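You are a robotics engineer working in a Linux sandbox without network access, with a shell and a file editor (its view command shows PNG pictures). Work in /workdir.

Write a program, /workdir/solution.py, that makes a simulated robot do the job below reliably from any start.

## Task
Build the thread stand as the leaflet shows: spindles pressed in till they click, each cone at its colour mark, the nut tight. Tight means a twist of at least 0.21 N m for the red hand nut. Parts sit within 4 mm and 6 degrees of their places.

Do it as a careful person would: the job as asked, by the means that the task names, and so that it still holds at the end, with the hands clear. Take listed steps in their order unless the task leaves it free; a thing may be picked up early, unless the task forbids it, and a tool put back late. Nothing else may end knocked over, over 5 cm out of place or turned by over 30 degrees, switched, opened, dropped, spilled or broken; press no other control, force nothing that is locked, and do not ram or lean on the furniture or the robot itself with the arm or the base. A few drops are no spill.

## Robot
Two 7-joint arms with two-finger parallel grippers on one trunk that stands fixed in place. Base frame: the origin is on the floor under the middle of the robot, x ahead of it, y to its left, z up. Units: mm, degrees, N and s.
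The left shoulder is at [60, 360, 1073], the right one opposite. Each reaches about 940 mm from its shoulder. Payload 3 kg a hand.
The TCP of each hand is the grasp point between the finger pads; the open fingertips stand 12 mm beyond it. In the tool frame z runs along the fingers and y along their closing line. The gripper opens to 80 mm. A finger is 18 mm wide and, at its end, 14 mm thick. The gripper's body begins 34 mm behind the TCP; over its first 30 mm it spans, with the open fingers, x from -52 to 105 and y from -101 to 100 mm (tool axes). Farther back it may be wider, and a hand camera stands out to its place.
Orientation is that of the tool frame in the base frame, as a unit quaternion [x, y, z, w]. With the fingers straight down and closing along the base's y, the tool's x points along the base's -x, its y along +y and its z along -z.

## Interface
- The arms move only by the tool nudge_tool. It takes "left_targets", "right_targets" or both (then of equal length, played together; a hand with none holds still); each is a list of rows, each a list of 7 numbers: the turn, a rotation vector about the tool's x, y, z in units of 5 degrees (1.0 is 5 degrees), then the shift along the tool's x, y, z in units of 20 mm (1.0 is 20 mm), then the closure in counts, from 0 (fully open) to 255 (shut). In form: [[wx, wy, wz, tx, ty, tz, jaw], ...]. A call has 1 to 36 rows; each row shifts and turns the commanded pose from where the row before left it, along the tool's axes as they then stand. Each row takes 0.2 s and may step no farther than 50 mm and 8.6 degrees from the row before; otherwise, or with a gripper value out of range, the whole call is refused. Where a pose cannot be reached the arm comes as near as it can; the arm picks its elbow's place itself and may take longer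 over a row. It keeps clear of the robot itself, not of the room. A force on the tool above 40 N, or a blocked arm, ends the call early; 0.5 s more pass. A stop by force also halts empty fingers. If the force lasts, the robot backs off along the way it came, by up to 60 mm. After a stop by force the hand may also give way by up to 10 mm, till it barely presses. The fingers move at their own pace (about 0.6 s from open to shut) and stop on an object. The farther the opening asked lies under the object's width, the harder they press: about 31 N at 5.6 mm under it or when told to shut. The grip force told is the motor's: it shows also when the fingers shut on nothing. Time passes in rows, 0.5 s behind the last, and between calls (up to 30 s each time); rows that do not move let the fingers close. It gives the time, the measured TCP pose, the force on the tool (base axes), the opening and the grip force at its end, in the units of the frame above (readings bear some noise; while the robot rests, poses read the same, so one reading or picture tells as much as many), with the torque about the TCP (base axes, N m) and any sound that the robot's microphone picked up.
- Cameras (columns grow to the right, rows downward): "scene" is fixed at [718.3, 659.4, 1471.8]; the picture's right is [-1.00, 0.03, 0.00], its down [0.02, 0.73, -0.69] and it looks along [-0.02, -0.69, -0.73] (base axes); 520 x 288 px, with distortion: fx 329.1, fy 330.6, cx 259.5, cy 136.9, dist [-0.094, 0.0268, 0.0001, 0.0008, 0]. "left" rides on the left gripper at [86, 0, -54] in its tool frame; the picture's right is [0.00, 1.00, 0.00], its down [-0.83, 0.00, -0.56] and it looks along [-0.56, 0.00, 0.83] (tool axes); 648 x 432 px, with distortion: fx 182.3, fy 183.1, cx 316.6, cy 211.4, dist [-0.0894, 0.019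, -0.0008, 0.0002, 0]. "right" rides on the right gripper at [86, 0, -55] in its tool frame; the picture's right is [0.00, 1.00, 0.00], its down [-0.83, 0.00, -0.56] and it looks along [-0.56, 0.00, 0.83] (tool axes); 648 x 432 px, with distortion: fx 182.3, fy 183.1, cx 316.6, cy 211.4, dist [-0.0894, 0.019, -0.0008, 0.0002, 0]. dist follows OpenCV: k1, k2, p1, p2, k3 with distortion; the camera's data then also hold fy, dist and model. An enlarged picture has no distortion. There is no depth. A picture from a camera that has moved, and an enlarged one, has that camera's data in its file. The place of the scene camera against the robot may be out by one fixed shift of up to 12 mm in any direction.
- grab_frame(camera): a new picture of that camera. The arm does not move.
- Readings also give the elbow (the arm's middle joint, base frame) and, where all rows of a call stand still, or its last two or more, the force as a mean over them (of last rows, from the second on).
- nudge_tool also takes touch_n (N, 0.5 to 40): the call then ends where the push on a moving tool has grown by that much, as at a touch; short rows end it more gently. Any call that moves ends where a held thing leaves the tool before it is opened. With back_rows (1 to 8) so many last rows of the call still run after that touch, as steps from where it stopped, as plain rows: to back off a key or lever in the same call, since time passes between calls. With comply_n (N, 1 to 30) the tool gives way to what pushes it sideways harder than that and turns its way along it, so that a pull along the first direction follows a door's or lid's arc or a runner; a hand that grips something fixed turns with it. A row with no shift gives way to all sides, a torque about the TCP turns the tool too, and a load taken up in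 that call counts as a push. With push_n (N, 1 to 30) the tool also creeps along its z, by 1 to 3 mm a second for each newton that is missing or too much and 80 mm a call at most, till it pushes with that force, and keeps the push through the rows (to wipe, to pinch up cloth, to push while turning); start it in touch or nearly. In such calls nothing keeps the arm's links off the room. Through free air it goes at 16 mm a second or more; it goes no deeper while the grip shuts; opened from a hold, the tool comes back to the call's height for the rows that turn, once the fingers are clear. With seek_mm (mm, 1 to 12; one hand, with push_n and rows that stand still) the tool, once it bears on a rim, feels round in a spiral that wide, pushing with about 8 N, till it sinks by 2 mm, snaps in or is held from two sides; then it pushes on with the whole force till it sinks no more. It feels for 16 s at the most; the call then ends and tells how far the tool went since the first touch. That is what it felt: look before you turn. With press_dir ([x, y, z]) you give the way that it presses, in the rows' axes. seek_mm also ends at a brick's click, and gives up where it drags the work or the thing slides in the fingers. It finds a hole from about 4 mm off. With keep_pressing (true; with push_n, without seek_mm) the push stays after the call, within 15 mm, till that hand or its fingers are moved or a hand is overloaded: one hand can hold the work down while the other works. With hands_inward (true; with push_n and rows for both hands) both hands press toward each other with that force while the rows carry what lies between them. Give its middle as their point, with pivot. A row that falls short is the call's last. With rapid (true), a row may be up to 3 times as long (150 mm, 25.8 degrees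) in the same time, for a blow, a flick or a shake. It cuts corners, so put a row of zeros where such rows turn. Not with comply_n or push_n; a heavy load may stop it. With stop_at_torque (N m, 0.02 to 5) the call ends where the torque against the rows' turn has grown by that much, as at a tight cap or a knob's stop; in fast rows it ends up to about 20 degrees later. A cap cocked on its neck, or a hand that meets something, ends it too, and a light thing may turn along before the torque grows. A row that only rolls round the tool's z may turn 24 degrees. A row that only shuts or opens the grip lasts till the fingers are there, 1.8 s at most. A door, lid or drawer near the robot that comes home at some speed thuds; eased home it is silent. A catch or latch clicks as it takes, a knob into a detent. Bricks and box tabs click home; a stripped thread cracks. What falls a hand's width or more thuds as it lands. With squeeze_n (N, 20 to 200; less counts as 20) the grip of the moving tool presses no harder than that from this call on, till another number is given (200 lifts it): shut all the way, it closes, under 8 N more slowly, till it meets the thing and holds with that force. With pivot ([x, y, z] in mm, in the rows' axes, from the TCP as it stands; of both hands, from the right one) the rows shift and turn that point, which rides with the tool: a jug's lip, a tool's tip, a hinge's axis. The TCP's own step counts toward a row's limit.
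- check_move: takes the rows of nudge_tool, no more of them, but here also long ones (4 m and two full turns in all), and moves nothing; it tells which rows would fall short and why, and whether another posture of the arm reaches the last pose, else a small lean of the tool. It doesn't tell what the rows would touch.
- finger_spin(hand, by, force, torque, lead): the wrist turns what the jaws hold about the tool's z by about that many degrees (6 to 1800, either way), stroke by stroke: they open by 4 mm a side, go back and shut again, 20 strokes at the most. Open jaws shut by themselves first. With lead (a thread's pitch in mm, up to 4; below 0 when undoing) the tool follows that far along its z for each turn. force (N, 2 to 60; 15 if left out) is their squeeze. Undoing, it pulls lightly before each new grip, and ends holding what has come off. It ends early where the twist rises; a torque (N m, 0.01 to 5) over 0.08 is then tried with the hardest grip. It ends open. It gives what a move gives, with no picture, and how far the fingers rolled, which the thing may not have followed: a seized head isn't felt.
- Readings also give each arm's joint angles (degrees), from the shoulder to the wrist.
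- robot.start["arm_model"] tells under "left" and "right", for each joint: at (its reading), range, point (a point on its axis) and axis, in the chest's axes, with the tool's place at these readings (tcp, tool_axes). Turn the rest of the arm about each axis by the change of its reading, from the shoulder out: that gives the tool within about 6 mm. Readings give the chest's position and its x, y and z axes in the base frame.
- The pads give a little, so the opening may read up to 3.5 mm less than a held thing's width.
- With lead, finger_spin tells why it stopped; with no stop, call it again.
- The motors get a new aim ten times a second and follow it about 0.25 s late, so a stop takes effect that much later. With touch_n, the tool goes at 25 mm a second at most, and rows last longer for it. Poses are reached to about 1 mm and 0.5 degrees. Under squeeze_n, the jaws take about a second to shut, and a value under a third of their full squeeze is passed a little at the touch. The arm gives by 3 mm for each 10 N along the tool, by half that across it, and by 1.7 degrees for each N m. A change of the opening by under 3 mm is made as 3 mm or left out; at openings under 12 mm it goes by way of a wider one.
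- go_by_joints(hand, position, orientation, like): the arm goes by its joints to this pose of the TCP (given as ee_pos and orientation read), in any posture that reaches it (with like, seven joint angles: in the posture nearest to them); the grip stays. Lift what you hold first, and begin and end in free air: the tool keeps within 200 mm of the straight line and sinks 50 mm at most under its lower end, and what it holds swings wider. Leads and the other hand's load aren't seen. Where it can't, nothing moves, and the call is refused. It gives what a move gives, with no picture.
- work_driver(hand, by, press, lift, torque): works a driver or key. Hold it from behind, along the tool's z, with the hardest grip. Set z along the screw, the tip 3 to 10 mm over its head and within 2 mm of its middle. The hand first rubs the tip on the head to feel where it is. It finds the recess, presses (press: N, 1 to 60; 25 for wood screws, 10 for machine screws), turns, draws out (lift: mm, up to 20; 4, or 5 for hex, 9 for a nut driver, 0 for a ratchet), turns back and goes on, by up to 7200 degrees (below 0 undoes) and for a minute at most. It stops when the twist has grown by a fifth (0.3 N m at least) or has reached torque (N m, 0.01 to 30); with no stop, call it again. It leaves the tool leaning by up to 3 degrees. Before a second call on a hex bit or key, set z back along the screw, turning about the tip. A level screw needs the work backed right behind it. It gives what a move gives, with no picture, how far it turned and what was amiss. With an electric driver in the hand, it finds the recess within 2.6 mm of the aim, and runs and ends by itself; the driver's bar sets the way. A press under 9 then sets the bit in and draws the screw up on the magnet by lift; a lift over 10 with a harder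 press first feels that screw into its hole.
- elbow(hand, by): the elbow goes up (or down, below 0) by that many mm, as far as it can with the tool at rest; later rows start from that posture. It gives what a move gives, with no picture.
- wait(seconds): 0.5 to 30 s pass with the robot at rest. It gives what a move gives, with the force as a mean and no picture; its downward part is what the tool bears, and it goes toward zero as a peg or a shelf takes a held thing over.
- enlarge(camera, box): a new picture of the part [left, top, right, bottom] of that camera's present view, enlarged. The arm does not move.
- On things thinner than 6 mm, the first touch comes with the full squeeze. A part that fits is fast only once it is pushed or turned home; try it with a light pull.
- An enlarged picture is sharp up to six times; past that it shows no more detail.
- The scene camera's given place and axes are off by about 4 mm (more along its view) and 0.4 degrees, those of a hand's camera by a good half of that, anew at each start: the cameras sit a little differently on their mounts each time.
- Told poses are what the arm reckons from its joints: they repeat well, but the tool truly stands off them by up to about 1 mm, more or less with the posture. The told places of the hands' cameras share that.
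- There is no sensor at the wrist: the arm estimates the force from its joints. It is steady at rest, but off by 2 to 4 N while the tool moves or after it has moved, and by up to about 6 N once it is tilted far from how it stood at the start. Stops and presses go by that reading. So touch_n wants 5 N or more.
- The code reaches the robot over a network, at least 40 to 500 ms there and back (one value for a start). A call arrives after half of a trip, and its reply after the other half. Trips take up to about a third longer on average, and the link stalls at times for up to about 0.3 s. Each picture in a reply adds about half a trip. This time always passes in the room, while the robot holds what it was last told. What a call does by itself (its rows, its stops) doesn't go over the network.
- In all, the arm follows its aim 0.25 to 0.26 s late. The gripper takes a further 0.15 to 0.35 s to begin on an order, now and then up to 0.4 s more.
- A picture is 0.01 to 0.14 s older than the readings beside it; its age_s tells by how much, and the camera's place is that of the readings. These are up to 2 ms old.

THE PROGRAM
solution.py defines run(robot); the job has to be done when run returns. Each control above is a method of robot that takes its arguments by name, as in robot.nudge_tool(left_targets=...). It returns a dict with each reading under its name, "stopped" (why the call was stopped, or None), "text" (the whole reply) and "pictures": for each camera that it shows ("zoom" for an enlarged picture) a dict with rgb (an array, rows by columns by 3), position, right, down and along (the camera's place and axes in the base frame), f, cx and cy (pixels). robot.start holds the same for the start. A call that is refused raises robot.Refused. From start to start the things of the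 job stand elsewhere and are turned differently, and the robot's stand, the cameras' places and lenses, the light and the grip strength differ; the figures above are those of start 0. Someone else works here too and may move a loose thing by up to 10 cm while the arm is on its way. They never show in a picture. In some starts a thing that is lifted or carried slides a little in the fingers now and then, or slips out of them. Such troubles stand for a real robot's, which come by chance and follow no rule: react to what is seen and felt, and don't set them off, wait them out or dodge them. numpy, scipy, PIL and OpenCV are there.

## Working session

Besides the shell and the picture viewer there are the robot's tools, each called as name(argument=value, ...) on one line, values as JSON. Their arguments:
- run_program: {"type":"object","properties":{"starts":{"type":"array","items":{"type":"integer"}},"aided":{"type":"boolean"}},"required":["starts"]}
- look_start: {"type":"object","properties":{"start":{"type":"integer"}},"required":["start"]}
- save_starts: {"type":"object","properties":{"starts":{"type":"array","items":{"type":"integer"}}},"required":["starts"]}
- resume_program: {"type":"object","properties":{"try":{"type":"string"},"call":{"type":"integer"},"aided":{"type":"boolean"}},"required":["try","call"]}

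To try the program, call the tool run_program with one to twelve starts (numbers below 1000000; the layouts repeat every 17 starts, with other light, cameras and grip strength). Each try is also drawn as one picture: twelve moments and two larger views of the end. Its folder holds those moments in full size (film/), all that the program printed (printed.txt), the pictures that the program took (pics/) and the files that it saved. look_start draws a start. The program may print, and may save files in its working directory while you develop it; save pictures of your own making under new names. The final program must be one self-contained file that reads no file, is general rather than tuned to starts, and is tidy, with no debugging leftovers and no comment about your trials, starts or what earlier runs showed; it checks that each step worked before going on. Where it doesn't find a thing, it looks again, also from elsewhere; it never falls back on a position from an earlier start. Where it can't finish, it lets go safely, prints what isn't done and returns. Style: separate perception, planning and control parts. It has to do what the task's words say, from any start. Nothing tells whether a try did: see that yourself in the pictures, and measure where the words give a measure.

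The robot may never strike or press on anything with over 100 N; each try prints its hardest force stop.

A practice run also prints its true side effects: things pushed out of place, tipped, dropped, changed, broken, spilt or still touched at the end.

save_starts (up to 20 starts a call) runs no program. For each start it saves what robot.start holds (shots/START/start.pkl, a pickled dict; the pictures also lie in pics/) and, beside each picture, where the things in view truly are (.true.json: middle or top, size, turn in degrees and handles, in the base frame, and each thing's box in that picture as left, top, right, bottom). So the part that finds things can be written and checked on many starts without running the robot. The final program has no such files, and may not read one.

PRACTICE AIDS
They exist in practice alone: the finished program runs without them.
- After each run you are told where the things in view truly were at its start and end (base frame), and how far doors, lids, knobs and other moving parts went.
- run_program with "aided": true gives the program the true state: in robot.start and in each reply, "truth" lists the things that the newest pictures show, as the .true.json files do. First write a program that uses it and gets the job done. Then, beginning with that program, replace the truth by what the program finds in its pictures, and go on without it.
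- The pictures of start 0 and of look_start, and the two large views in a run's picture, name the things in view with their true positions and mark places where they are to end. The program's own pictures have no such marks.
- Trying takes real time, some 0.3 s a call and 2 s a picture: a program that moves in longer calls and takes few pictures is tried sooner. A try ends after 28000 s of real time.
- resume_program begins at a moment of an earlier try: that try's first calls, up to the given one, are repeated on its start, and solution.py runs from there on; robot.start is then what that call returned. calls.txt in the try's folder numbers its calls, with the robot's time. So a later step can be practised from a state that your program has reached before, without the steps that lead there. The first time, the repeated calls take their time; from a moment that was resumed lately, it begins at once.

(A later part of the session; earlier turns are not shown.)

```bash
cd /workdir && cat src/b_see.py
```

```text
# ================================================================== perception
def step_up(value, width=0.05):
    return 0.5 + 0.5 * np.tanh(value / (2 * width))


def near_hue(tones, a, b, spread_a, spread_b):
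    return np.exp(-((tones[..., 1] - a) / spread_a) ** 2 - ((tones[..., 2] - b) / spread_b) ** 2)


# Tones are log brightness, log red/green and log green/blue, each less that of the table top.
SHADES = {
    "wood": lambda t: near_hue(t, 0.01, 0.02, 0.09, 0.16),
    "grey": lambda t: near_hue(t, -0.21, -0.34, 0.11, 0.14),
    "green": lambda t: near_hue(t, -0.41, -0.24, 0.11, 0.14),
    "red": lambda t: step_up(t[..., 1] - 0.28),
    "blue": lambda t: step_up(-0.62 - t[..., 2]),
    "yellow": lambda t: step_up(t[..., 2] - 0.28) * step_up(0.25 - t[..., 1]),
    "white": lambda t: near_hue(t, -0.19, -0.28, 0.12, 0.16) * step_up(t[..., 0] - 0.05),
    "black": lambda t: SHADES["grey"](t) * step_up(-0.05 - t[..., 0]),
    "light": lambda t: near_hue(t, -0.19, -0.31, 0.12, 0.16) * step_up(t[..., 0] + 0.2),
    "bright": lambda t: np.clip(t[..., 0], -1.0, 0.6),
}


class View:
    """One picture, with the means to look up points of the room in it."""

    def __init__(self, picture, origin, axes, wood=0.0):
        self.origin, self.axes = np.asarray(origin, float), axes
        self.focal = np.array([picture["f"], picture.get("fy", picture["f"])])
        self.middle = np.array([picture["cx"], picture["cy"]])
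        self.dist = picture.get("dist")
        logs = np.log(cv2.GaussianBlur(picture["rgb"].astype(np.float32), (0, 0), 0.6) + 4)
        tones = np.dstack([logs.mean(2), logs[..., 0] - logs[..., 1], logs[..., 1] - logs[..., 2]])
        self.tones = (tones - wood).astype(np.float32)

    def project(self, points):
        local = (np.asarray(points, float) - self.origin) @ self.axes.T
        x, y = (local[..., i] / np.maximum(local[..., 2], 1.0) for i in (0, 1))
        if self.dist is not None:
            k1, k2, p1, p2 = self.dist[:4]
            r2 = x * x + y * y
            k = 1 + k1 * r2 + k2 * r2 * r2
            x, y = (x * k + 2 * p1 * x * y + p2 * (r2 + 2 * x * x),
                    y * k + 2 * p2 * x * y + p1 * (r2 + 2 * y * y))
        return np.stack([x, y], -1) * self.focal + self.middle

    def sample(self, points):
        pixels = np.clip(self.project(points), -9999, 9999).astype(np.float32)
        tones = cv2.remap(self.tones, pixels.reshape(-1, pixels.shape[-2], 2), None,
                          cv2.INTER_LINEAR, borderMode=cv2.BORDER_REPLICATE)
        return tones.reshape(*pixels.shape[:-1], 3)

    def shows(self, points, slope=1.25):
        """Whether the points are in the picture, above the hand's body and not too far aside."""
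        local = (np.asarray(points, float) - self.origin) @ self.axes.T
        pixels, size = self.project(points), np.array(self.tones.shape[1::-1])
        inside = ((pixels > 2) & (pixels < size - 3)).all(-1)
        return inside & (local[..., 1] < 0.72 * local[..., 2]) & (
            np.hypot(local[..., 0], local[..., 1]) < slope * local[..., 2])

    def pixel_size(self, point):
        return float((point - self.origin) @ self.axes[2] / self.focal[0])


def level_grid(area, height, pitch):
    xs, ys = np.arange(area[0], area[1], pitch), np.arange(area[2], area[3], pitch)
    return np.stack(np.meshgrid(xs, ys, [height], indexing="ij"), -1)[:, :, 0]


def table_tone(view):
    points = level_grid((540, 900, view.origin[1] - 250, view.origin[1] + 250), TABLE, 5.0)
    return np.median(view.sample(points)[view.shows(points)], axis=0)


def find_mount(picture, opening):
    """The camera's true place and axes in the tool frame, from the seams of the finger pads."""
    t, points, normals = np.linspace(-5.5, 5.5, 12), [], []
    for side in (1, -1):
        points += [(8.35, side * (opening / 2 + 9.9), s + 2.5) for s in t]
        points += [(s, side * (opening / 2 + 8.42), -5.7) for s in t]
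        normals += [(0, side, 0)] * 2 * len(t)
    points, normals = np.array(points), np.array(normals)
    view, best = View(picture, np.zeros(3), CAMERA_AXES), np.zeros(4)
    for span, count, gap in ((9.0, 19, 1.0), (1.2, 7, 0.5), (0.4, 5, 0.3), (0.15, 5, 0.25)):
        shifts = np.linspace(-span, span, count)
        rolls = np.linspace(-span, span, 5) * 0.6 if span < 2 else [0.0]
        grid = best + np.array(list(itertools.product(shifts, shifts, shifts, rolls)))
        unroll = Rotation.from_rotvec(-np.radians(grid[:, 3:]) * CAMERA_AXES[2]).as_matrix()
        seen = np.einsum("gij,gnj->gni", unroll,
                         points - CAMERA_PLACE - (grid[:, :3] @ CAMERA_AXES)[:, None])
        rise = (view.sample(seen + gap * normals) - view.sample(seen - gap * normals))[..., 0]
        scores = (np.minimum(rise, 0.8) if gap > 0.4 else rise).mean(1)
        best = grid[scores.argmax()]
    if scores.max() < 0.4:
        return None
    roll = Rotation.from_rotvec(np.radians(best[3]) * CAMERA_AXES[2])
    return CAMERA_PLACE + best[:3] @ CAMERA_AXES, roll.apply(CAMERA_AXES)


# An outline is an array of rows: point, normal, and the sign of the step in brightness
# along the normal (0 where any change of tone will do).
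def circle(radius, z, sign=0, x=0.0, y=0.0, count=40):
    normals = heading_fan(count)
    return np.c_[normals * radius + (x, y, z), normals, np.full(count, sign)]


def heading_fan(count):
    angles = np.arange(count) * 2 * np.pi / count
    return np.c_[np.cos(angles), np.sin(angles), np.zeros(count)]


def rectangle(half_x, half_y, z, sign=0, x=0.0, y=0.0, count=8):
    rows = []
    for side, t in itertools.product((1, -1), np.linspace(-0.8, 0.8, count)):
        rows.append((x + side * half_x, y + t * half_y, z, side, 0, 0, sign))
        rows.append((x + t * half_x, y + side * half_y, z, 0, side, 0, sign))
    return np.array(rows)


def hidden(points, origin, solids):
    """Which points have one of the prisms between them and the camera."""
    blocked, sight = np.zeros(len(points), bool), origin - points
    for prism, part in itertools.product(solids, (0.3, 0.65, 1.0)):
        climb = np.clip(part * (prism[6] - points[:, 2]) / sight[:, 2], 0, 1)
        blocked |= (climb > 0.004) & (side_distance(points + climb[:, None] * sight, prism) < 1e-9)
    return blocked


MAST_OUTLINE = np.vstack([rectangle(8.0, 8.0, MAST_SHOULDER), rectangle(5.5, 5.5, MAST_TENON),
                          circle(2.6, 213.0, count=24)])
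OUTLINES = {
    "plate": circle(27.7, 10.0, count=60),
    "holder": np.vstack([circle(13.4, 34.0), circle(5.6, 34.0, 1)]),
    "cone": np.vstack([circle(10.15, 108.0), circle(8.2, 108.0, 1)]),
    "nut": np.vstack([circle(14.8, 16.0), circle(7.5, 16.0), circle(4.5, 16.0, 1)]),
    "spindle": np.vstack([circle(5.0, 99.1), circle(4.02, 100.0)]),
    "spindle foot": circle(5.0, 1.0)[np.r_[-9:10]],
    "mast": MAST_OUTLINE,
    "mast foot": np.array([*((8, y, 0, 1, 0, 0, 0) for y in np.linspace(-6, 6, 12)),
                           *((8, 8 * side, z, 0, side, 0, 0) for side in (1, -1)
                             for z in range(3, 40, 6))]),
    "bar": np.vstack([rectangle(11.0, 140.0, 12.0, count=16), rectangle(5.9, 5.9, 12.0, count=4),
                      *(circle(7.0, 12.0, -1, 0.0, y, 16) for y in STATIONS)]),
    "base": np.vstack([rectangle(55.0, 160.0, BASE_TOP, count=20),
                       *(rectangle(6.5, 16.0, BASE_TOP, 0, MARK_X, y, 4) for y in STATIONS)]),
    "boss": np.vstack([circle(11.55, BOSS_TOP), circle(6.45, BOSS_TOP), circle(5.1, BOSS_TOP - 1.3, 1)]),
    "socket": np.vstack([rectangle(14.0, 14.0, SOCKET_TOP), rectangle(8.5, 8.5, SOCKET_TOP - 2, 1)]),
}


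def edge_strength(view, points, normals, signs, gap):
    change = view.sample(points + gap * normals) - view.sample(points - gap * normals)
    any_change = np.sqrt(change[..., 0] ** 2 + 4 * (change[..., 1:] ** 2).sum(-1))
    strength = np.where(signs == 0, any_change, signs * change[..., 0])
    return strength / (np.abs(strength) + 0.15)


def fit_outline(view, outline, place, yaw=0.0, reach=4.0, turn=0.0, rise=0.0):
    """Slides an outline over a view: within reach sideways, turn in yaw and rise in height.

    Returns the place, the yaw and how well edges of the picture bear the outline out (0 to 1).
    """
    outline = outline[view.shows(turned(outline[:, :3], yaw) + place, 2.0)]
    if len(outline) < 12:
        return np.array(place, float), yaw, 0.0
    centre = turned(outline[:, :3].mean(0), yaw) + place
    pixel, sight = view.pixel_size(centre), centre - view.origin
    moves = np.array([[1, 0, 0], [0, 1, 0], sight / sight[2]])
    spans, offset = np.array([reach, reach, rise, turn], float), np.zeros(4)
    count = int(np.clip(reach / max(0.7, pixel), 3, 12))
    counts = np.array([count, count, 3, 3])
    while True:
        step = spans / counts
        grid = offset + np.array(list(itertools.product(
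            *(np.linspace(-s, s, 2 * n + 1) if s else [0.0] for s, n in zip(spans, counts)))))
        spin = Rotation.from_euler("z", yaw + grid[:, 3:], degrees=True).as_matrix()
        points = outline[:, :3] @ spin.swapaxes(1, 2) + (place + grid[:, :3] @ moves)[:, None]
        scores = edge_strength(view, points, outline[:, 3:6] @ spin.swapaxes(1, 2), outline[:, 6],
                               max(0.8 * step[0], 1.3 * pixel)).mean(1)
        offset = grid[scores.argmax()]
        if step[0] < 0.25 * pixel:
            return place + offset[:3] @ moves, yaw + offset[3], float(scores.max())
        spans, counts = step * (1.2, 1.2, 1.5, 1.5), np.array([3, 3, 3, 3])


# A pattern is a list of rings: height, inner radius, outer radius, shade, weight.
def cone_pattern(colour):
    return [(8, 20, 24, colour, 0.25), (40, 17, 20, colour, 0.25), (70, 15, 17, colour, 0.2),
            (98, 12, 15, colour, 0.3), (108, 0, 6, colour, -0.3), (2, 31, 35, colour, -0.2),
            (98, 21, 25, colour, -0.2)]


PATTERNS = {
    "plate": [(10, 9, 25, "black", 1.0), (10, 32, 37, "grey", -0.7), (10, 32, 37, "wood", 0.2)],
    "holder": [(34, 7.5, 11.5, "light", 0.6), (34, 7.5, 11.5, "bright", 0.35),
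               (34, 0, 3.5, "bright", -0.35), (34, 16, 20, "light", -0.4),
               (34, 16, 20, "black", -0.1), (0, 0, 12, "wood", -0.4), (0, 22, 30, "green", -0.5)],
    "nut": [(16, 9, 13, "red", 1.0), (16, 0, 5, "red", -0.3), (8, 21, 27, "red", -1.5),
            (8, 21, 27, "grey", -0.5), (8, 21, 27, "green", -1.0)],
    "spindle": [(100, 0, 3.2, "light", 1.1), (100, 8, 12, "grey", -1.5),
                (100, 8, 12, "green", -1.0)],
    "mast": [(MAST_SHOULDER, 5, 7.5, "light", 0.5), (213, 0, 3, "grey", 0.3),
             (MAST_TENON, 0, 5, "light", 0.4), (MAST_SHOULDER, 15, 19, "grey", -1.0)],
    **{colour: cone_pattern(colour) for colour in COLOURS},
}


def spot(view, pattern, foot, area, pitch=1.5, least=0.4, spacing=20.0):
    """Places in an area where a round thing standing at height foot fits the picture, best first."""
    margin = pitch * np.ceil(40 / pitch)
    area = np.array(area) + (-margin, margin, -margin, margin)
    total, planes = 0.0, {}
    for z, inner, outer, shade, weight in pattern:
        if z not in planes:
            planes[z] = view.sample(level_grid(area, foot + z, pitch))
        steps = np.arange(-int(outer / pitch), int(outer / pitch) + 1) * pitch
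        radius = np.hypot(*np.meshgrid(steps, steps))
        ring = ((radius >= inner) & (radius <= outer)).astype(np.float32)
        total = total + weight * cv2.filter2D(SHADES[shade](planes[z]), -1, ring / ring.sum())
    grid = level_grid(area, foot, pitch)
    total[~(view.shows(grid) & view.shows(grid + max(planes) * UP))] = -1
    edge = int(margin / pitch)
    total, grid = total[edge:-edge, edge:-edge], grid[edge:-edge, edge:-edge]
    found = []
    while total.max() > least and len(found) < 12:
        index = np.unravel_index(total.argmax(), total.shape)
        found.append((grid[index], float(total[index])))
        total[np.hypot(*(grid[..., i] - grid[index][i] for i in (0, 1))) < spacing] = -1
    return found


def spot_oblong(view, shade, half_x, half_y, z, area, pitch=3.0, yaws=range(-90, 90, 3)):
    """The place, yaw and score of the oblong of a shade that best fits the picture."""
    grid = level_grid(area, TABLE + z, pitch)
    cover = (SHADES[shade](view.sample(grid)) * view.shows(grid, 1.8)).astype(np.float32)
    steps = np.arange(-int((half_y + 30) / pitch), int((half_y + 30) / pitch) + 1) * pitch
    cells = np.stack(np.meshgrid(steps, steps, indexing="ij"), -1)
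    best = (None, 0.0, -1.0)
    for yaw in yaws:
        outside = np.maximum(np.abs(cells @ heading(yaw)[:2]) - half_x,
                             np.abs(cells @ heading(yaw + 90)[:2]) - half_y)
        body, rim = outside < -1, (outside > 4) & (outside < 14)
        kernel = (body / body.sum() - rim / rim.sum()).astype(np.float32)
        scores = cv2.filter2D(cover, -1, kernel, borderType=cv2.BORDER_CONSTANT)
        if scores.max() > best[2]:
            index = np.unravel_index(scores.argmax(), scores.shape)
            best = (grid[index] - z * UP, float(yaw), float(scores.max()))
    return best


LEAST_SCORE = {"plate": 0.9, "holder": 0.62, "nut": 0.42, "spindle": 0.8, "mast": 0.6,
               **dict.fromkeys(COLOURS, 0.58)}
LEAST_QUALITY = {"plate": 0.5, "holder": 0.5, "nut": 0.6, "spindle": 0.5, "mast": 0.5,
                 "cone": 0.64, "bar": 0.45, "base": 0.6}


def recognise(view, thing, reach, rise=0.0, behind=()):
    """The thing as the view shows it within reach of its place, or None.

    With rise, it may also stand that much higher or lower; a change under 2 mm counts as none.
    Edges that lie behind the given things are left out.
    """
    outline, turn = OUTLINES[thing.kind], 3.0 if thing.kind in ("bar", "mast", "base") else 0.0
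    solids = prisms([*behind, *[thing] * (thing.kind == "mast")])
    outline = outline[~hidden(thing.place + turned(outline[:, :3], thing.yaw), view.origin, solids)]
    place, yaw, quality = fit_outline(view, outline, thing.place, thing.yaw, reach, turn, rise)
    if rise and abs(place[2] - thing.place[2]) < 2:
        place, yaw, quality = fit_outline(view, outline, thing.place, thing.yaw, reach, turn)
    return Thing(thing.kind, place, yaw, thing.colour) if quality >= 0.5 else None


def find_round(view, kind, area, foot):
    """The upright parts of a kind in an area, each with a score."""
    found = []
    for colour in COLOURS if kind == "cone" else ("",):
        name = colour or kind
        for place, score in spot(view, PATTERNS[name], foot, area, least=LEAST_SCORE[name]):
            place, _, quality = fit_outline(view, OUTLINES[kind], place)
            if quality >= LEAST_QUALITY[kind]:
                found.append((Thing(kind, place, 0.0, colour), score + quality))
    return found


def find_bar(view, area):
    place, yaw, score = spot_oblong(view, "black", 11.0, 140.0, HEIGHT["bar"], area)
    fits = [fit_outline(view, OUTLINES["bar"], place + slide * heading(yaw + 90), yaw, 5.0, 3.0)
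            for slide in range(-24, 25, 8)]
    place, yaw, quality = max(fits, key=lambda fit: fit[2])
    return [(Thing("bar", place, yaw), score + quality)] * (quality >= LEAST_QUALITY["bar"])


def find_base(view):
    """The base, turned so that its marks lie at MARK_X, and the station of each colour."""
    place, yaw, _ = spot_oblong(view, "green", 55.0, 160.0, BASE_TOP, WORK_AREA)
    place, yaw, quality = max((fit_outline(view, OUTLINES["base"], place, yaw + turn, 5.0, 3.0)
                               for turn in (0, 180)), key=lambda fit: fit[2])
    base = Thing("base", place, wrap(yaw))
    tones = view.sample([[base.point(MARK_X, station + y, BASE_TOP) for y in (-8, 0, 8)]
                         for station in STATIONS])
    match = {colour: SHADES[colour](tones).mean(1) for colour in COLOURS}
    order = max(itertools.permutations(COLOURS),
                key=lambda order: sum(match[colour][i] for i, colour in enumerate(order)))
    if quality < LEAST_QUALITY["base"] or sum(match[c][i] for i, c in enumerate(order)) < 2.4:
        return None
    return base, dict(zip(order, STATIONS))


def find_rack(view, spindles):
    """The rack and its mast, from a full row of spindles."""
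    for first, last in itertools.combinations(spindles, 2):
        pitch = (last.place - first.place) / 3
        row = [[other for other in spindles if apart(other.place, first.place + i * pitch) < 5]
               for i in range(4)]
        if all(row) and abs(np.linalg.norm(pitch) - RACK_PITCH) < 3:
            yaw = wrap(bearing(pitch) + 90, 180)
            ends = (first.place - pitch, last.place + pitch)
            end = max(ends, key=lambda end: fit_outline(view, MAST_OUTLINE, end, yaw)[2])
            middle = min(row[1][0].place, row[2][0].place, key=lambda place: apart(place, end))
            return (Thing("rack", middle - RACK_FLOOR * UP, yaw), Thing("mast", end, yaw),
                    [near[0] for near in row])
    return None


def find_parts(view, area, fitted):
    """The loose parts in an area, surest first, less those that are only fitted ones seen askew."""
    def top(thing):
        return view.project(thing.point(z=HEIGHT[thing.kind]))

    found = find_bar(view, WORK_AREA) + find_round(view, "spindle", area, TABLE + RACK_FLOOR)
    for kind in ("plate", "holder", "cone", "nut"):
        found += find_round(view, kind, area, TABLE)
    return [thing for thing, _ in sorted(found, key=lambda pair: -pair[1])
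            if not any(other.kind == thing.kind and np.linalg.norm(top(other) - top(thing))
                       * view.pixel_size(other.place) < 20 for other in fitted)]


class Camera:
    """A hand's camera. Its pose on the hand is calibrated from the fingers and from parallax."""

    def __init__(self, robot, side):
        self.robot, self.side, self.wood = robot, side, 0.0
        self.place, self.axes = CAMERA_PLACE, CAMERA_AXES
        self.frame = View(robot.start["pictures"][side], CAMERA_PLACE, CAMERA_AXES)

    def view(self, picture, tcp, tool=None):
        if tool is None:
            tool = np.array([picture[axis] for axis in ("right", "down", "along")]).T @ CAMERA_AXES
        return View(picture, tcp + tool @ self.place, self.axes @ tool.T, self.wood)

    def wide(self, tcp):
        return self.view(self.robot.grab_frame(camera=self.side)["pictures"][self.side], tcp)

    def enlarged(self, box):
        box = [float(edge) for edge in box]
        return self.robot.enlarge(camera=self.side, box=box)["pictures"]["zoom"]

    def close_up(self, points, tcp, tool=None):
        """An enlarged view that takes in these points of the tool frame."""
        pixels, size = self.frame.project(points), np.array(self.frame.tones.shape[1::-1])
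        half = np.clip(((np.ptp(pixels, axis=0) / 2 + 16) / (3, 2)).max(), 18, 108) * np.array([3, 2])
        middle = np.clip((pixels.min(0) + pixels.max(0)) / 2, half, size - half)
        return self.view(self.enlarged([*(middle - half), *(middle + half)]), tcp, tool)

    def calibrate_on_fingers(self, opening):
        mount = find_mount(self.enlarged([205, 215, 429, 364]), opening)
        if mount:
            self.place, self.axes = mount
        return bool(mount)

    def calibrate_on_parallax(self, tool, climb, drift):
        """Corrects the tilt, given how far a fixed thing seemed to drift as the hand climbed."""
        turn = Rotation.from_rotvec(tool.inv().apply(np.cross(UP, drift) / climb))
        self.place, self.axes = turn.apply(self.place), turn.apply(self.axes)
```

```bash
cd /workdir && cat src/c_plan.py
```

```text
# ================================================================== planning
@dataclass(frozen=True)
class Handling:
    """How a kind of part is taken. A hold is the TCP's distance behind its axis and above its foot."""
    width: float
    opening: float
    holds: tuple
    leans: tuple = (20, 25, 30, 35, 40)
    faces: tuple = ()


HANDLING = {
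    "spindle": Handling(10, 24, ((0, 88),), (25, 30, 35, 40, 50)),
    "plate": Handling(56, 69, ((1, 17), (4, 17))),
    "holder": Handling(29.5, 44, ((0, 26), (4, 26))),
    "cone": Handling(40, 56, ((0, 88), (0, 98))),
    "mast": Handling(16, 32, ((0, 180),), (30, 35, 40), (0, 90, 180, 270)),
    "bar": Handling(22, 38, ((0, 17), (20, 17), (40, 17)), (20, 30, 35, 40), (90, 270)),
    "nut": Handling(30, 44, ((1, 17),), (30, 35, 40)),
}


def headroom(balls, obstacles, margins):
    """How far each set of balls (x, y, z, radius) must rise to clear the obstacles by each margin."""
    need, lowest = np.zeros((len(margins), len(balls))), balls[..., 2] - balls[..., 3]
    rows, columns = np.nonzero(lowest < obstacles[:, 6].max() + max(margins))
    balls, lowest = balls[rows, columns], lowest[rows, columns]
    for prism in obstacles:
        low = np.flatnonzero(lowest < prism[6] + max(margins))
        distance = np.maximum(side_distance(balls[low], prism), 0)
        for lifts, margin in zip(need, margins):
            slack = (balls[low, 3] + margin) ** 2 - distance ** 2
            over = low[slack > 0]
            np.maximum.at(lifts, rows[over], prism[6] + np.sqrt(slack[slack > 0]) - balls[over, 2])
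    return need


def hand_balls(opening):
    """The hand as points and balls (x, y, z, radius) in the tool frame."""
    balls = [(90, 0, -66, 20), (66, 0, -75, 8), (54, 0, -80, 8), (42, 0, -85, 8),
             (0, 0, -135, 46), (0, 0, -170, 50), (0, 0, -207, 55)]
    for z, x, part, side in itertools.product(range(12, -31, -7), (-9, 0, 9), (0, 0.5, 1), (1, -1)):
        balls.append((x, side * (opening / 2 + part * np.interp(z, (-23, -6), (26, 14.5))), z, 0))
    for z, y in itertools.product((-36, -46, -58, -72, -88, -106), np.linspace(-101, 101, 31)):
        half = np.interp(z, (-106, -36), (31, 18.5))
        balls += [(x, y, z, 0) for x in np.linspace(-half, half, 6 if z == -36 else 2)]
    balls += [(*corner, 0) for corner in itertools.product(
        (-28, -40, -52), (-16, -8, 0, 8, 16), (-46, -58, -70, -82))]
    return np.array(balls, float)


class Linkage:
    """The kinematics of one arm, for telling beforehand what it can reach."""

    def __init__(self, start, side, pose):
        model, chest = start["arm_model"][side], np.array(start["chest axes"], float)
        self.joints = np.array(model["point"]) @ chest + start["chest position"]
        self.axes = np.array(model["axis"]) @ chest
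        self.rest, self.rest_pose = np.array(model["at"], float), pose
        self.low, self.high = np.array(model["range"], float).T

    def azimuth(self, poses):
        return bearing(poses[..., :3] - self.joints[0])

    def forward(self, angles):
        """Joint places, joint axes, TCP and tool axes for rows of joint angles."""
        turn, shift = np.tile(np.eye(3), (len(angles), 1, 1)), np.zeros((len(angles), 3))
        joints, axes = [], []
        for joint, axis, change in zip(self.joints, self.axes, np.radians(angles - self.rest).T):
            joints.append(turn @ joint + shift)
            axes.append(turn @ axis)
            turn = turn @ Rotation.from_rotvec(np.outer(change, axis)).as_matrix()
            shift = joints[-1] - turn @ joint
        return (np.stack(joints, 1), np.stack(axes, 1), turn @ self.rest_pose[:3] + shift,
                turn @ attitude(self.rest_pose).as_matrix())

    def solve(self, poses):
        """For each pose, with the elbow up: the strain of the posture (inf out of reach), its angles."""
        swing = self.azimuth(poses) - self.azimuth(self.rest_pose)
        angles = np.tile([0.0, 35.0, 0.0, 85.0, 0.0, 35.0, 0.0], (len(poses), 1))
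        angles[:, 0] = self.rest[0] + self.axes[0, 2] * swing
        angles[:, 6] = self.rest[6] + self.axes[6, 2] * (poses[:, 3] - self.rest_pose[3] - swing)
        wanted, elbow_up = attitude(poses).as_matrix(), 0.02 * np.eye(7)[[2] * len(poses), None]
        low, high = self.low + (5, 5, 5, 32, 5, 5, 5), self.high - 5
        for _ in range(30):
            stiffness = np.where((angles < low) | (angles > high), 0.3, 1e-3)
            angles = np.clip(angles, low, high)
            joints, axes, tcp, tool = self.forward(angles)
            twist = Rotation.from_matrix(wanted @ tool.swapaxes(1, 2)).as_rotvec()
            miss = np.c_[(poses[:, :3] - tcp) / 300, twist, -0.02 * np.radians(angles[:, 2])]
            slopes = np.concatenate([np.cross(axes, tcp[:, None] - joints) / 300, axes], 2)
            slopes = np.concatenate([slopes, elbow_up.swapaxes(1, 2)], 2)
            step = np.linalg.solve(slopes @ slopes.swapaxes(1, 2) + stiffness[:, None] * np.eye(7),
                                   slopes @ miss[..., None])[..., 0]
            angles = angles + np.clip(np.degrees(step), -20, 20)
        room = np.minimum(angles - low, high - angles)
        strain = 0.3 * np.maximum((12, 12, 12, 22, 12, 12, 12) - room, 0).sum(1)
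        strain += 0.05 * np.abs(angles[:, 2])
        return np.where(np.abs(miss[:, :6]).max(1) < 0.004, strain, np.inf), angles

    def body(self, poses, angles, opening):
        """The hand, wrist and forearm at each pose, as balls in the base frame."""
        hand, joints = hand_balls(opening), self.forward(angles)[0]
        places = hand[:, :3] @ attitude(poses).as_matrix().swapaxes(1, 2) + poses[:, None, :3]
        forearm = np.stack([joints[:, 5] + t * (joints[:, 3] - joints[:, 5])
                            for t in (0, 0.25, 0.5)], 1)
        radii = np.tile(np.r_[hand[:, 3], 70, 70, 60], (len(poses), 1))
        return np.dstack([np.concatenate([places, forearm], 1), radii])


@dataclass(frozen=True)
class Grip:
    side: str
    lean: float
    behind: float
    above: float

    def pose(self, place, yaw):
        return np.r_[place + self.above * UP - self.behind * heading(yaw), yaw, self.lean]


def hand_yaws(linkage, thing):
    """The yaws at which a hand may hold a thing."""
    if HANDLING[thing.kind].faces:
        return [thing.yaw + face + turn for face in HANDLING[thing.kind].faces
                for turn in (-720, -360, 0, 360) if abs(thing.yaw + face + turn) < 330]
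    azimuth = linkage.azimuth(thing.place)
    return [thing.yaw + 5.0 * (round((azimuth - thing.yaw) / 5) + step) for step in range(-16, 17)]


def rate_grips(linkage, side, thing, obstacles, rise, drop=0.0):
    """The best way for each grip to be at a thing and rise from there: grip -> (cost, pose).

    Where the hand finds no room, it may stay up to drop mm higher.
    """
    handling, best = HANDLING[thing.kind], {}
    options = [(Grip(side, lean, *hold), yaw) for lean in handling.leans
               for hold in handling.holds for yaw in hand_yaws(linkage, thing)]
    poses = np.array([grip.pose(thing.place, yaw) for grip, yaw in options])
    strain, angles = linkage.solve(poses)
    usable = np.flatnonzero(np.isfinite(strain))
    if not len(usable):
        return best
    poses = poses[usable]
    body = linkage.body(poses, angles[usable], handling.opening)
    tight, roomy, wide = headroom(body, obstacles, (3.5, 7.0, 14.0))
    cost = np.maximum(strain[usable], linkage.solve(shifted(poses, rise * UP))[0])
    cost += 0.12 * tight + 2.0 * (roomy > tight + 4) + 1.0 * (wide > tight + 11)
    cost += 0.015 * np.abs(poses[:, 3] - linkage.azimuth(poses))
    for index, pose, price, lift in zip(usable, poses, cost, tight):
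        grip = options[index][0]
        price += 0.1 * grip.behind + 0.5 * handling.holds.index((grip.behind, grip.above))
        if lift <= drop and price < best.get(grip, (np.inf,))[0]:
            best[grip] = (price, shifted(pose, lift * UP))
    return best


@dataclass
class Goal:
    """Where a part is to stand, and how it gets there.

    Its foot meets the stand at the height mouth, the guide is what to sight before that,
    and the part may be let go up to drop mm above its seat.
    """
    thing: Thing
    mouth: float
    guide: Thing = None
    drop: float = 0.0


@dataclass
class Transfer:
    thing: Thing
    goal: Goal
    grip: Grip
    pick: np.ndarray
    release: np.ndarray


class Scene:
    """What is known to lie about, and what has been fitted to the base."""

    def __init__(self):
        self.base, self.rack, self.loose, self.fitted, self.marks = None, None, [], [], {}

    def parts(self, kind, colour=""):
        return [thing for thing in self.loose if thing.kind == kind and thing.colour == colour]

    def fixed(self):
        return [thing for thing in (self.base, self.rack, *self.fitted) if thing]

    def obstacles(self, without=None):
        return prisms([thing for thing in self.fixed() + self.loose if thing is not without])

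    def notice(self, found, view, area):
        """Takes in what a view shows. A part found in a new place replaces one that it misses."""
        confirmed = []
        for thing in found:
            known = [other for other in self.parts(thing.kind, thing.colour)
                     if apart(other.place, thing.place) < 10]
            if known:
                known[0].place = thing.place
                known[0].yaw = thing.yaw if thing.kind == "bar" else known[0].yaw
            else:
                self.loose.append(thing)
            confirmed += known or [thing]
        for thing in confirmed:
            kin = [other for other in self.loose + self.fitted if other.name == thing.name]
            missed = [other for other in self.parts(thing.kind, thing.colour)
                      if other not in confirmed and within(other.place, area)
                      and view.shows(other.point(z=HEIGHT[other.kind]))]
            if missed and len(kin) > (1 if thing.colour else COUNT[thing.kind]):
                self.loose.remove(missed[0])

    def lacking(self):
        return [kind for kind, count in COUNT.items()
                if sum(thing.kind == kind for thing in self.loose + self.fitted) < count]

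    def move_base(self, base):
        for thing in self.fitted:
            thing.place = base.point(*turned(thing.place - self.base.place, -self.base.yaw))
            thing.yaw += base.yaw - self.base.yaw
        self.base = base

    def goal(self, kind, station):
        def on_base(kind, z):
            return Thing(kind, self.base.point(ROW_X, station, z), self.base.yaw)

        if kind == "spindle":
            return Goal(on_base(kind, SPINDLE_LOOSE), TABLE + BOSS_TOP, on_base("boss", 0))
        if kind == "mast":
            return Goal(on_base(kind, MAST_HOME), TABLE + SOCKET_TOP, on_base("socket", 0))
        if kind in ("bar", "nut"):
            seat = MAST_HOME + BAR_SEAT + (HEIGHT["bar"] if kind == "nut" else 0)
            return Goal(on_base(kind, seat), TABLE + MAST_HOME + HEIGHT["mast"],
                        on_base("mast", MAST_HOME), 8.0 if kind == "nut" else 0.0)
        seat = BOSS_TOP + (0 if kind == "plate" else HEIGHT["plate"])
        guide = on_base("holder", seat) if kind == "cone" else on_base("spindle", SPINDLE_HOME)
        return Goal(on_base(kind, seat), TABLE + SPINDLE_HOME + HEIGHT["spindle"], guide,
                    20.0 if kind == "cone" else 55.0)

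    def resting_places(self, kind):
        """Goals where one hand can leave a part for the other, roomiest first."""
        if kind in ("spindle", "mast"):
            goals = [self.goal(kind, station) for station in STATIONS[1:3] if kind == "spindle"]
            return [goal for goal in goals
                    if all(apart(goal.thing.place, thing.place) > 10 for thing in self.fitted)]
        spots = level_grid((570, 750, -200, 201), TABLE, 10.0).reshape(-1, 3)
        room = np.min([side_distance(spots, prism) for prism in self.obstacles()], 0)
        merit, goals = np.minimum(room, 65) - 0.04 * np.abs(spots[:, 1]), []
        while len(goals) < 8 and room[merit.argmax()] > HANDLING[kind].width / 2 + 6:
            spot = spots[merit.argmax()]
            goals.append(Goal(Thing(kind, spot), TABLE))
            merit[np.linalg.norm(spots - spot, axis=1) < 35] = -np.inf
        return goals


def plan_transfer(scene, linkages, things, goal):
    """The easiest way to take one of the things to the goal with one hand, or None."""
    best, least = None, np.inf
    for side, linkage in linkages.items():
        releases = rate_grips(linkage, side, goal.thing, scene.obstacles(),
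                              goal.mouth - goal.thing.place[2] + 20, goal.drop)
        for thing in things if releases else ():
            picks = rate_grips(linkage, side, thing, scene.obstacles(thing), 70)
            for grip in [grip for grip in picks if grip in releases]:
                if picks[grip][0] + releases[grip][0] < least:
                    least = picks[grip][0] + releases[grip][0]
                    best = Transfer(thing, goal, grip, picks[grip][1], releases[grip][1])
    return best


def plan_next(scene, linkages, things, goal):
    """A transfer to the goal, or else to a place from which a second one gets there."""
    transfer = plan_transfer(scene, linkages, things, goal)
    for rest in () if transfer else scene.resting_places(goal.thing.kind):
        if plan_transfer(scene, linkages, [rest.thing], goal):
            transfer = plan_transfer(scene, linkages, things, rest)
            if transfer:
                break
    return transfer


def waypoints(start, stops, pace, turn_pace):
    """Poses along straight lines through the stops, with a pause at each."""
    path = []
    for a, b in zip([start, *stops], stops):
        count = int(max(np.linalg.norm(b[:3] - a[:3]) / pace, np.hypot(*(b - a)[3:]) / turn_pace)) + 1
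        path += [a + (b - a) * (step + 1) / count for step in range(count)] + [b]


def nearest(path, pose):
    """The pose on a path that is nearest to the given one."""
    steps = np.diff(path, axis=0)
    parts = np.clip(((pose - path[:-1]) * steps).sum(1) / ((steps ** 2).sum(1) + 1e-9), 0, 1)
    feet = path[:-1] + parts[:, None] * steps
    return feet[np.linalg.norm(feet - pose, axis=1).argmin()]


def stroke_range(linkage, poses):
    """The first and last index of the longest run of poses that the arm reaches with ease."""
    easy = np.r_[False, linkage.solve(poses)[0] < 6, False]
    starts, ends = np.flatnonzero(np.diff(easy)).reshape(-1, 2).T
    return max(zip(starts, ends - 1), key=lambda run: run[1] - run[0], default=(0, 0))


def safe_height(scene, linkage, poses, opening, cargo=None, without=None):
    """How high the TCP must be for the hand and its cargo to be clear at all these poses.

    Things on the table count as wide as they may have been moved since they were seen.
    """
    body = linkage.body(poses, linkage.solve(poses)[1], opening)
    if cargo is not None:
        places = cargo @ attitude(poses).as_matrix().swapaxes(1, 2) + poses[:, None, :3]
        body = np.concatenate([body, np.dstack([places, np.zeros(places.shape[:2])])], 1)
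    movable = [thing for thing in scene.loose if thing.place[2] < TABLE + 1 and thing is not without]
    obstacles = np.vstack([scene.obstacles(), prisms(movable, swell=100.0)])
    return float((poses[:, 2] + headroom(body, obstacles, (12.0,))[0]).max())


def plan_route(scene, linkage, start, end, opening, cargo=None):
    """Stops on a way up, across and down. A wide turn of the hand is made near the shoulder."""
    stops = np.array([start, end])
    if abs(end[3] - start[3]) > 100:
        spot = (560.0, 0.4 * linkage.joints[0, 1], 0.0)
        stops = np.array([start, (*spot, *start[3:]), (*spot, *end[3:]), end])
    stops[:, 2] = max(start[2], end[2])
    stops[:, 2] = safe_height(scene, linkage, waypoints(stops[0], stops, 12.0, 5.0), opening, cargo)
    return [*stops, end]
```

```bash
cd /workdir && cat src/d_arm.py && cat dev/tail.py
```

```text
# ================================================================== control
class Trouble(Exception):
    """A step did not work; another try may."""


class Lost(Exception):
    """The job cannot go on."""


class Arm:
    """Moves one hand. It keeps the pose wanted last, the pose commanded and the pose measured."""

    def __init__(self, robot, side):
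        self.robot, self.side, self.outward = robot, side, 1 if side == "left" else -1
        self.opening, self.hold = 80.0, None
        self.read(robot.start, 180.0 * self.outward)
        self.command(self.pose)
        self.linkage = Linkage(robot.start, side, self.pose)
        self.camera = Camera(robot, side)

    def read(self, reply, near_yaw):
        self.rotation = Rotation.from_quat(reply[f"{self.side}_orientation"])
        x, y, z = self.rotation.as_matrix().T
        self.pose = np.r_[reply[f"{self.side}_ee_pos"], near_yaw + wrap(bearing(y) + 90 - near_yaw),
                          np.degrees(np.arctan2(x[2], -z[2]))]
        self.force = np.array(reply[f"{self.side}_wrist_force"])
        self.twist = reply[f"{self.side}_torque"][2]
        self.gap, self.text = reply[f"{self.side}_finger_gap"], reply["text"]

    def command(self, pose):
        self.wanted, self.commanded = pose, (pose[:3], attitude(pose))

    def rows(self, path):
        rows, (place, rotation) = [], self.commanded
        for pose, turned_to in zip(path, attitude(path)):
            step = np.r_[(rotation.inv() * turned_to).as_rotvec(degrees=True) / 5,
                         rotation.inv().apply(pose[:3] - place) / 20]
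            rows.append([*step.round(6).tolist(), 255 * (1 - self.opening / 80)])
            place, rotation = pose[:3], turned_to
        return {f"{self.side}_targets": rows}

    def follow(self, *stops, pace=35.0, turn_pace=7.0, rest=1, **guards):
        """Goes through the stops, pace mm a row. Returns whether it got through unstopped."""
        return self.play(waypoints(self.wanted, stops, pace, turn_pace), rest, **guards)

    def play(self, path, rest=1, **guards):
        path = np.vstack([path, *[path[-1]] * rest])
        for part in np.array_split(path, (len(path) + 35) // 36):
            reply = self.robot.nudge_tool(**self.rows(part), **guards)
            self.read(reply, part[len(part) // 2, 3])
            if reply["stopped"]:
                self.command(nearest(np.vstack([self.wanted, part]), self.pose)
                             if "row's line" in self.text else self.pose)
                return False
            self.command(part[-1])
        return True

    def move(self, *stops, **options):
        """Goes through free air; a steady miss of the end is made good in the moves that follow."""
        if not self.follow(*stops, **options):
            raise Trouble("the hand was stopped on its way")
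        miss = self.pose - self.wanted
        if np.abs(miss).max() > 25:
            raise Trouble("the hand fell short of its place")
        trust = np.where(np.abs(miss) > (1.2, 1.2, 1.2, 0.7, 0.7), 0.8, 0.35)
        self.commanded = (self.wanted + trust * miss)[:3], Rotation.from_rotvec(
            trust[3:].max() * (self.rotation * self.commanded[1].inv()).as_rotvec()) * self.commanded[1]

    def settle(self, pose, point=np.zeros(3), slack=0.7):
        """Goes to a pose until a point of the tool frame is over where that pose puts it."""
        place = pose[:3] + attitude(pose).apply(point)
        for _ in range(3):
            self.move(pose, pace=10.0)
            if apart(self.locate(point), place) < slack + 0.004 * np.linalg.norm(point):
                break

    def lower(self, height, touch=6.0, pace=2.5):
        """Goes straight down to a TCP height. Returns False where it meets something before."""
        bottom, before = np.r_[self.wanted[:2], height, self.wanted[3:]], np.inf
        while not self.follow(bottom, pace=pace, touch_n=touch):
            if before - self.pose[2] < 1.5 or self.pose[2] < height + 1:
                return False
            before = self.pose[2]
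        return True

    def rise(self, by, pace=10.0):
        self.move(np.r_[self.wanted[:2], self.pose[2] + by, self.wanted[3:]], pace=pace)

    def grip(self, opening):
        self.opening = opening
        row = [0.0] * 6 + [255 * (1 - opening / 80)]
        self.read(self.robot.nudge_tool(**{f"{self.side}_targets": [row]}), self.pose[3])

    def locate(self, point):
        return self.pose[:3] + self.rotation.apply(point)

    def in_tool(self, points):
        return self.rotation.inv().apply(points - self.pose[:3])

    def wide(self):
        return self.camera.wide(self.pose[:3])

    def sight(self, thing, reach=6.0, rise=0.0, behind=()):
        """The thing as a close-up shows it near where it is expected, or None."""
        points = self.in_tool(turned(OUTLINES[thing.kind][:, :3], thing.yaw) + thing.place)
        return recognise(self.camera.close_up(points, self.pose[:3]), thing, reach, rise, behind)

    def sight_held(self, thing, lean, reach, rise=0.0):
        """The like for a held thing, in the frame of a hand at the origin with that lean."""
        tool = attitude((0, 0, 0, 0, lean))
        points = tool.inv().apply(turned(OUTLINES[thing.kind][:, :3], thing.yaw) + thing.place)
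        view = self.camera.close_up(points, np.zeros(3), tool.as_matrix())
        return recognise(view, thing, reach, rise)




# ======== DEV HARNESS
import pickle,time,traceback,os,sys
np.set_printoptions(precision=1,suppress=True,linewidth=200)
LOG=open('log.txt','w'); VIEWS=[]; STATE={'calls':0,'truth':None,'time':0}
def log(*a): print(*a,file=LOG,flush=True)
_print=print
def print(*a,**k):
    if 'file' in k: _print(*a,**k)
    else: _print('!!',*a,file=LOG,flush=True); _print(*a)
class Spy:
    def __init__(s,r): s.r=r; s.start=r.start; s.Refused=r.Refused
    def __getattr__(s,n):
        f=getattr(s.r,n)
        def g(**k):
            o=f(**k); STATE['calls']+=1; STATE['time']=o.get('time',STATE['time'])
            if o.get('truth'): STATE['truth']=o['truth']
            return o
        return g
def _wrap(cls,name,after=None,before=None):
    f=getattr(cls,name)
    def g(s,*a,**k):
        if before: before(s,*a,**k)
        r=f(s,*a,**k)
        if after: after(s,r,*a,**k)
        return r
    setattr(cls,name,g)
def _extra(t): return [l.replace('the force on the tool changed by as much as was asked','touch').replace('the commanded pose now','cmd')[:130] for l in t.split('\n') if not (l.startswith(('left','right','chest','time')) and ': ' in l and (l.split(': ')[1][:1] in '[-0123456789'))]
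_wrap(Arm,'play',lambda s,r,p,*a,**k: log('   ',STATE['calls'],s.side[0],p[-1],'e',s.pose-p[-1],'F',s.force,'T',s.twist,'g',s.gap,'touch' if 'touch_n' in k else '',_extra(s.text) or ''))
_wrap(Arm,'grip',lambda s,r,o: log('   ',STATE['calls'],s.side[0],'grip',o,s.gap,s.pose,'F',s.force,'T',s.twist,_extra(s.text) or ''))
def _tr(th):
    T=[t for t in STATE['truth'] or [] if (th.colour or {'boss':'base','socket':'base','stud':'mast'}.get(th.kind,th.kind)) in t['name'] and apart(t['centre'],th.place)<(30 if th.kind not in('boss',) else 140)]
    return [(t['centre'][:2],t['foot_top_z'],t['yaw'],t['tilt']) for t in T]
_fo=fit_outline
def fit_outline(*a,**k):
    r=_fo(*a,**k); STATE['q']=r[2]; return r
_rec=recognise
def recognise(view,thing,reach,rise=0.0,behind=()):
    r=_rec(view,thing,reach,rise,behind); VIEWS[-1]['thing']=dict(thing.__dict__); VIEWS[-1]['rise']=rise
    log('  see',len(VIEWS)-1,thing.name,thing.place,'d',r.place-thing.place if r else None,'yaw %.1f'%r.yaw if r else '','q %.2f'%STATE['q'],_tr(thing)); return r
VF=open('views.pkl','wb')
def _flush():
    if VIEWS and VIEWS[-1]: pickle.dump(VIEWS[-1],VF); VF.flush(); VIEWS[-1]=None
def _held(s,r,th,*a,**k):
    h=s.hold
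    for t in STATE['truth'] or []:
        if h.thing.kind in t['name'] and np.linalg.norm(t['centre']-s.pose[:3])<(110 if h.thing.kind=='mast' else 60) and (h.thing.kind=='cone')==('thread cone' in t['name']):
            log('  held',t['name'],'true centre in hand frame',turned(t['centre']-s.pose[:3],-s.pose[3]),'model',attitude((0,0,0,0,s.pose[4])).apply(h.foot)+HEIGHT[h.thing.kind]/2*UP,'tilt',t['tilt'])
_wrap(Arm,'sight_held',_held)
def _lost(s):
    log('RECOVER',[(t['name'],t['centre'],t['yaw'],t['tilt']) for t in STATE['truth'] or [] if t['tilt']>3 and 'leaflet' not in t['name']])
_wrap(Builder,'recover',lambda s,r: _lost(s))
def _keep(s,v,picture,tcp,tool=None):
    _flush(); p=dict(picture); p['rgb']=cv2.imencode('.png',p['rgb'])[1]
    VIEWS.append(dict(pic=p,origin=v.origin,axes=v.axes,wood=s.wood,tcp=tcp,truth=STATE['truth'],side=s.side,call=STATE['calls']))
_wrap(Camera,'view',_keep)
_wrap(Camera,'calibrate_on_parallax',lambda s,r,t,c,d: log('  parallax',d,c,s.place))
_wrap(Builder,'pick',before=lambda s,arm,t: log('PICK',t.thing.name,t.thing.place,t.grip,t.pick,'->',t.release))
_wrap(Builder,'survey',lambda s,r,*a,**k: log('  survey',len(VIEWS)-1,' '.join('%s%d'%(k[0],sum(t.kind==k for t in s.scene.loose)) for k in COUNT)))
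def _save(b,i):
    d=dict(step=i,scene=b.scene,arms={k:({n:v for n,v in a.__dict__.items() if n not in('robot','camera')},{n:v for n,v in a.camera.__dict__.items() if n!='robot'}) for k,a in b.arms.items()})
    pickle.dump(_plain(d),open('state_%02d.pkl'%i,'wb')); log('STEP',i,'calls',STATE['calls'],'time',STATE['time'])
def _plain(o):
    if isinstance(o,(Thing,Scene,Linkage,View,Hold)): return ('@',type(o).__name__,_plain(o.__dict__))
    if isinstance(o,dict): return {k:_plain(v) for k,v in o.items()}
    if type(o) in(list,tuple): return type(o)(_plain(v) for v in o)
    return o
def _rich(o):
    if type(o) is tuple and len(o)==3 and isinstance(o[0],str) and o[0]=='@':
        r=object.__new__(globals()[o[1]]); r.__dict__.update(_rich(o[2])); return r
    if isinstance(o,dict): return {k:_rich(v) for k,v in o.items()}
    if type(o) in(list,tuple): return type(o)(_rich(v) for v in o)
    return o
def _load(robot,blob):
    d=_rich(pickle.loads(blob)); b=object.__new__(Builder); b.robot=robot; b.scene=d['scene']; b.arms={}
    for k,(a,c) in d['arms'].items():
        arm=object.__new__(Arm); arm.__dict__.update(a); arm.robot=robot; arm.camera=object.__new__(Camera); arm.camera.__dict__.update(c); arm.camera.robot=robot; b.arms[k]=arm
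    b.linkages={k:a.linkage for k,a in b.arms.items()}
    return b,d['step']
def run(robot):
    robot=Spy(robot); t0=time.time()
    try:
        if RESUME: b,first=_load(robot,open(RESUME,'rb').read())
        else: b=Builder(robot); b.get_ready(); first=0
        for i,step in enumerate(b.steps()):
            if i<first or (ONLY and i not in ONLY): continue
            _save(b,i); log('====',step); b.fit(*step)
        if 'extra' in globals(): extra(b)
    except Exception:
        log(traceback.format_exc()); _print(traceback.format_exc()[-100:])
        try:
            for a in b.arms.values(): a.wide()
            robot.grab_frame(camera='scene'); log([(t['name'],t['centre'],t['tilt']) for t in STATE['truth'] if t['tilt']>3])
        except Exception: pass
    finally:
        _flush(); log('END',STATE['calls'],STATE['time'],'real',round(time.time()-t0),'cpu',round(time.process_time()))
```

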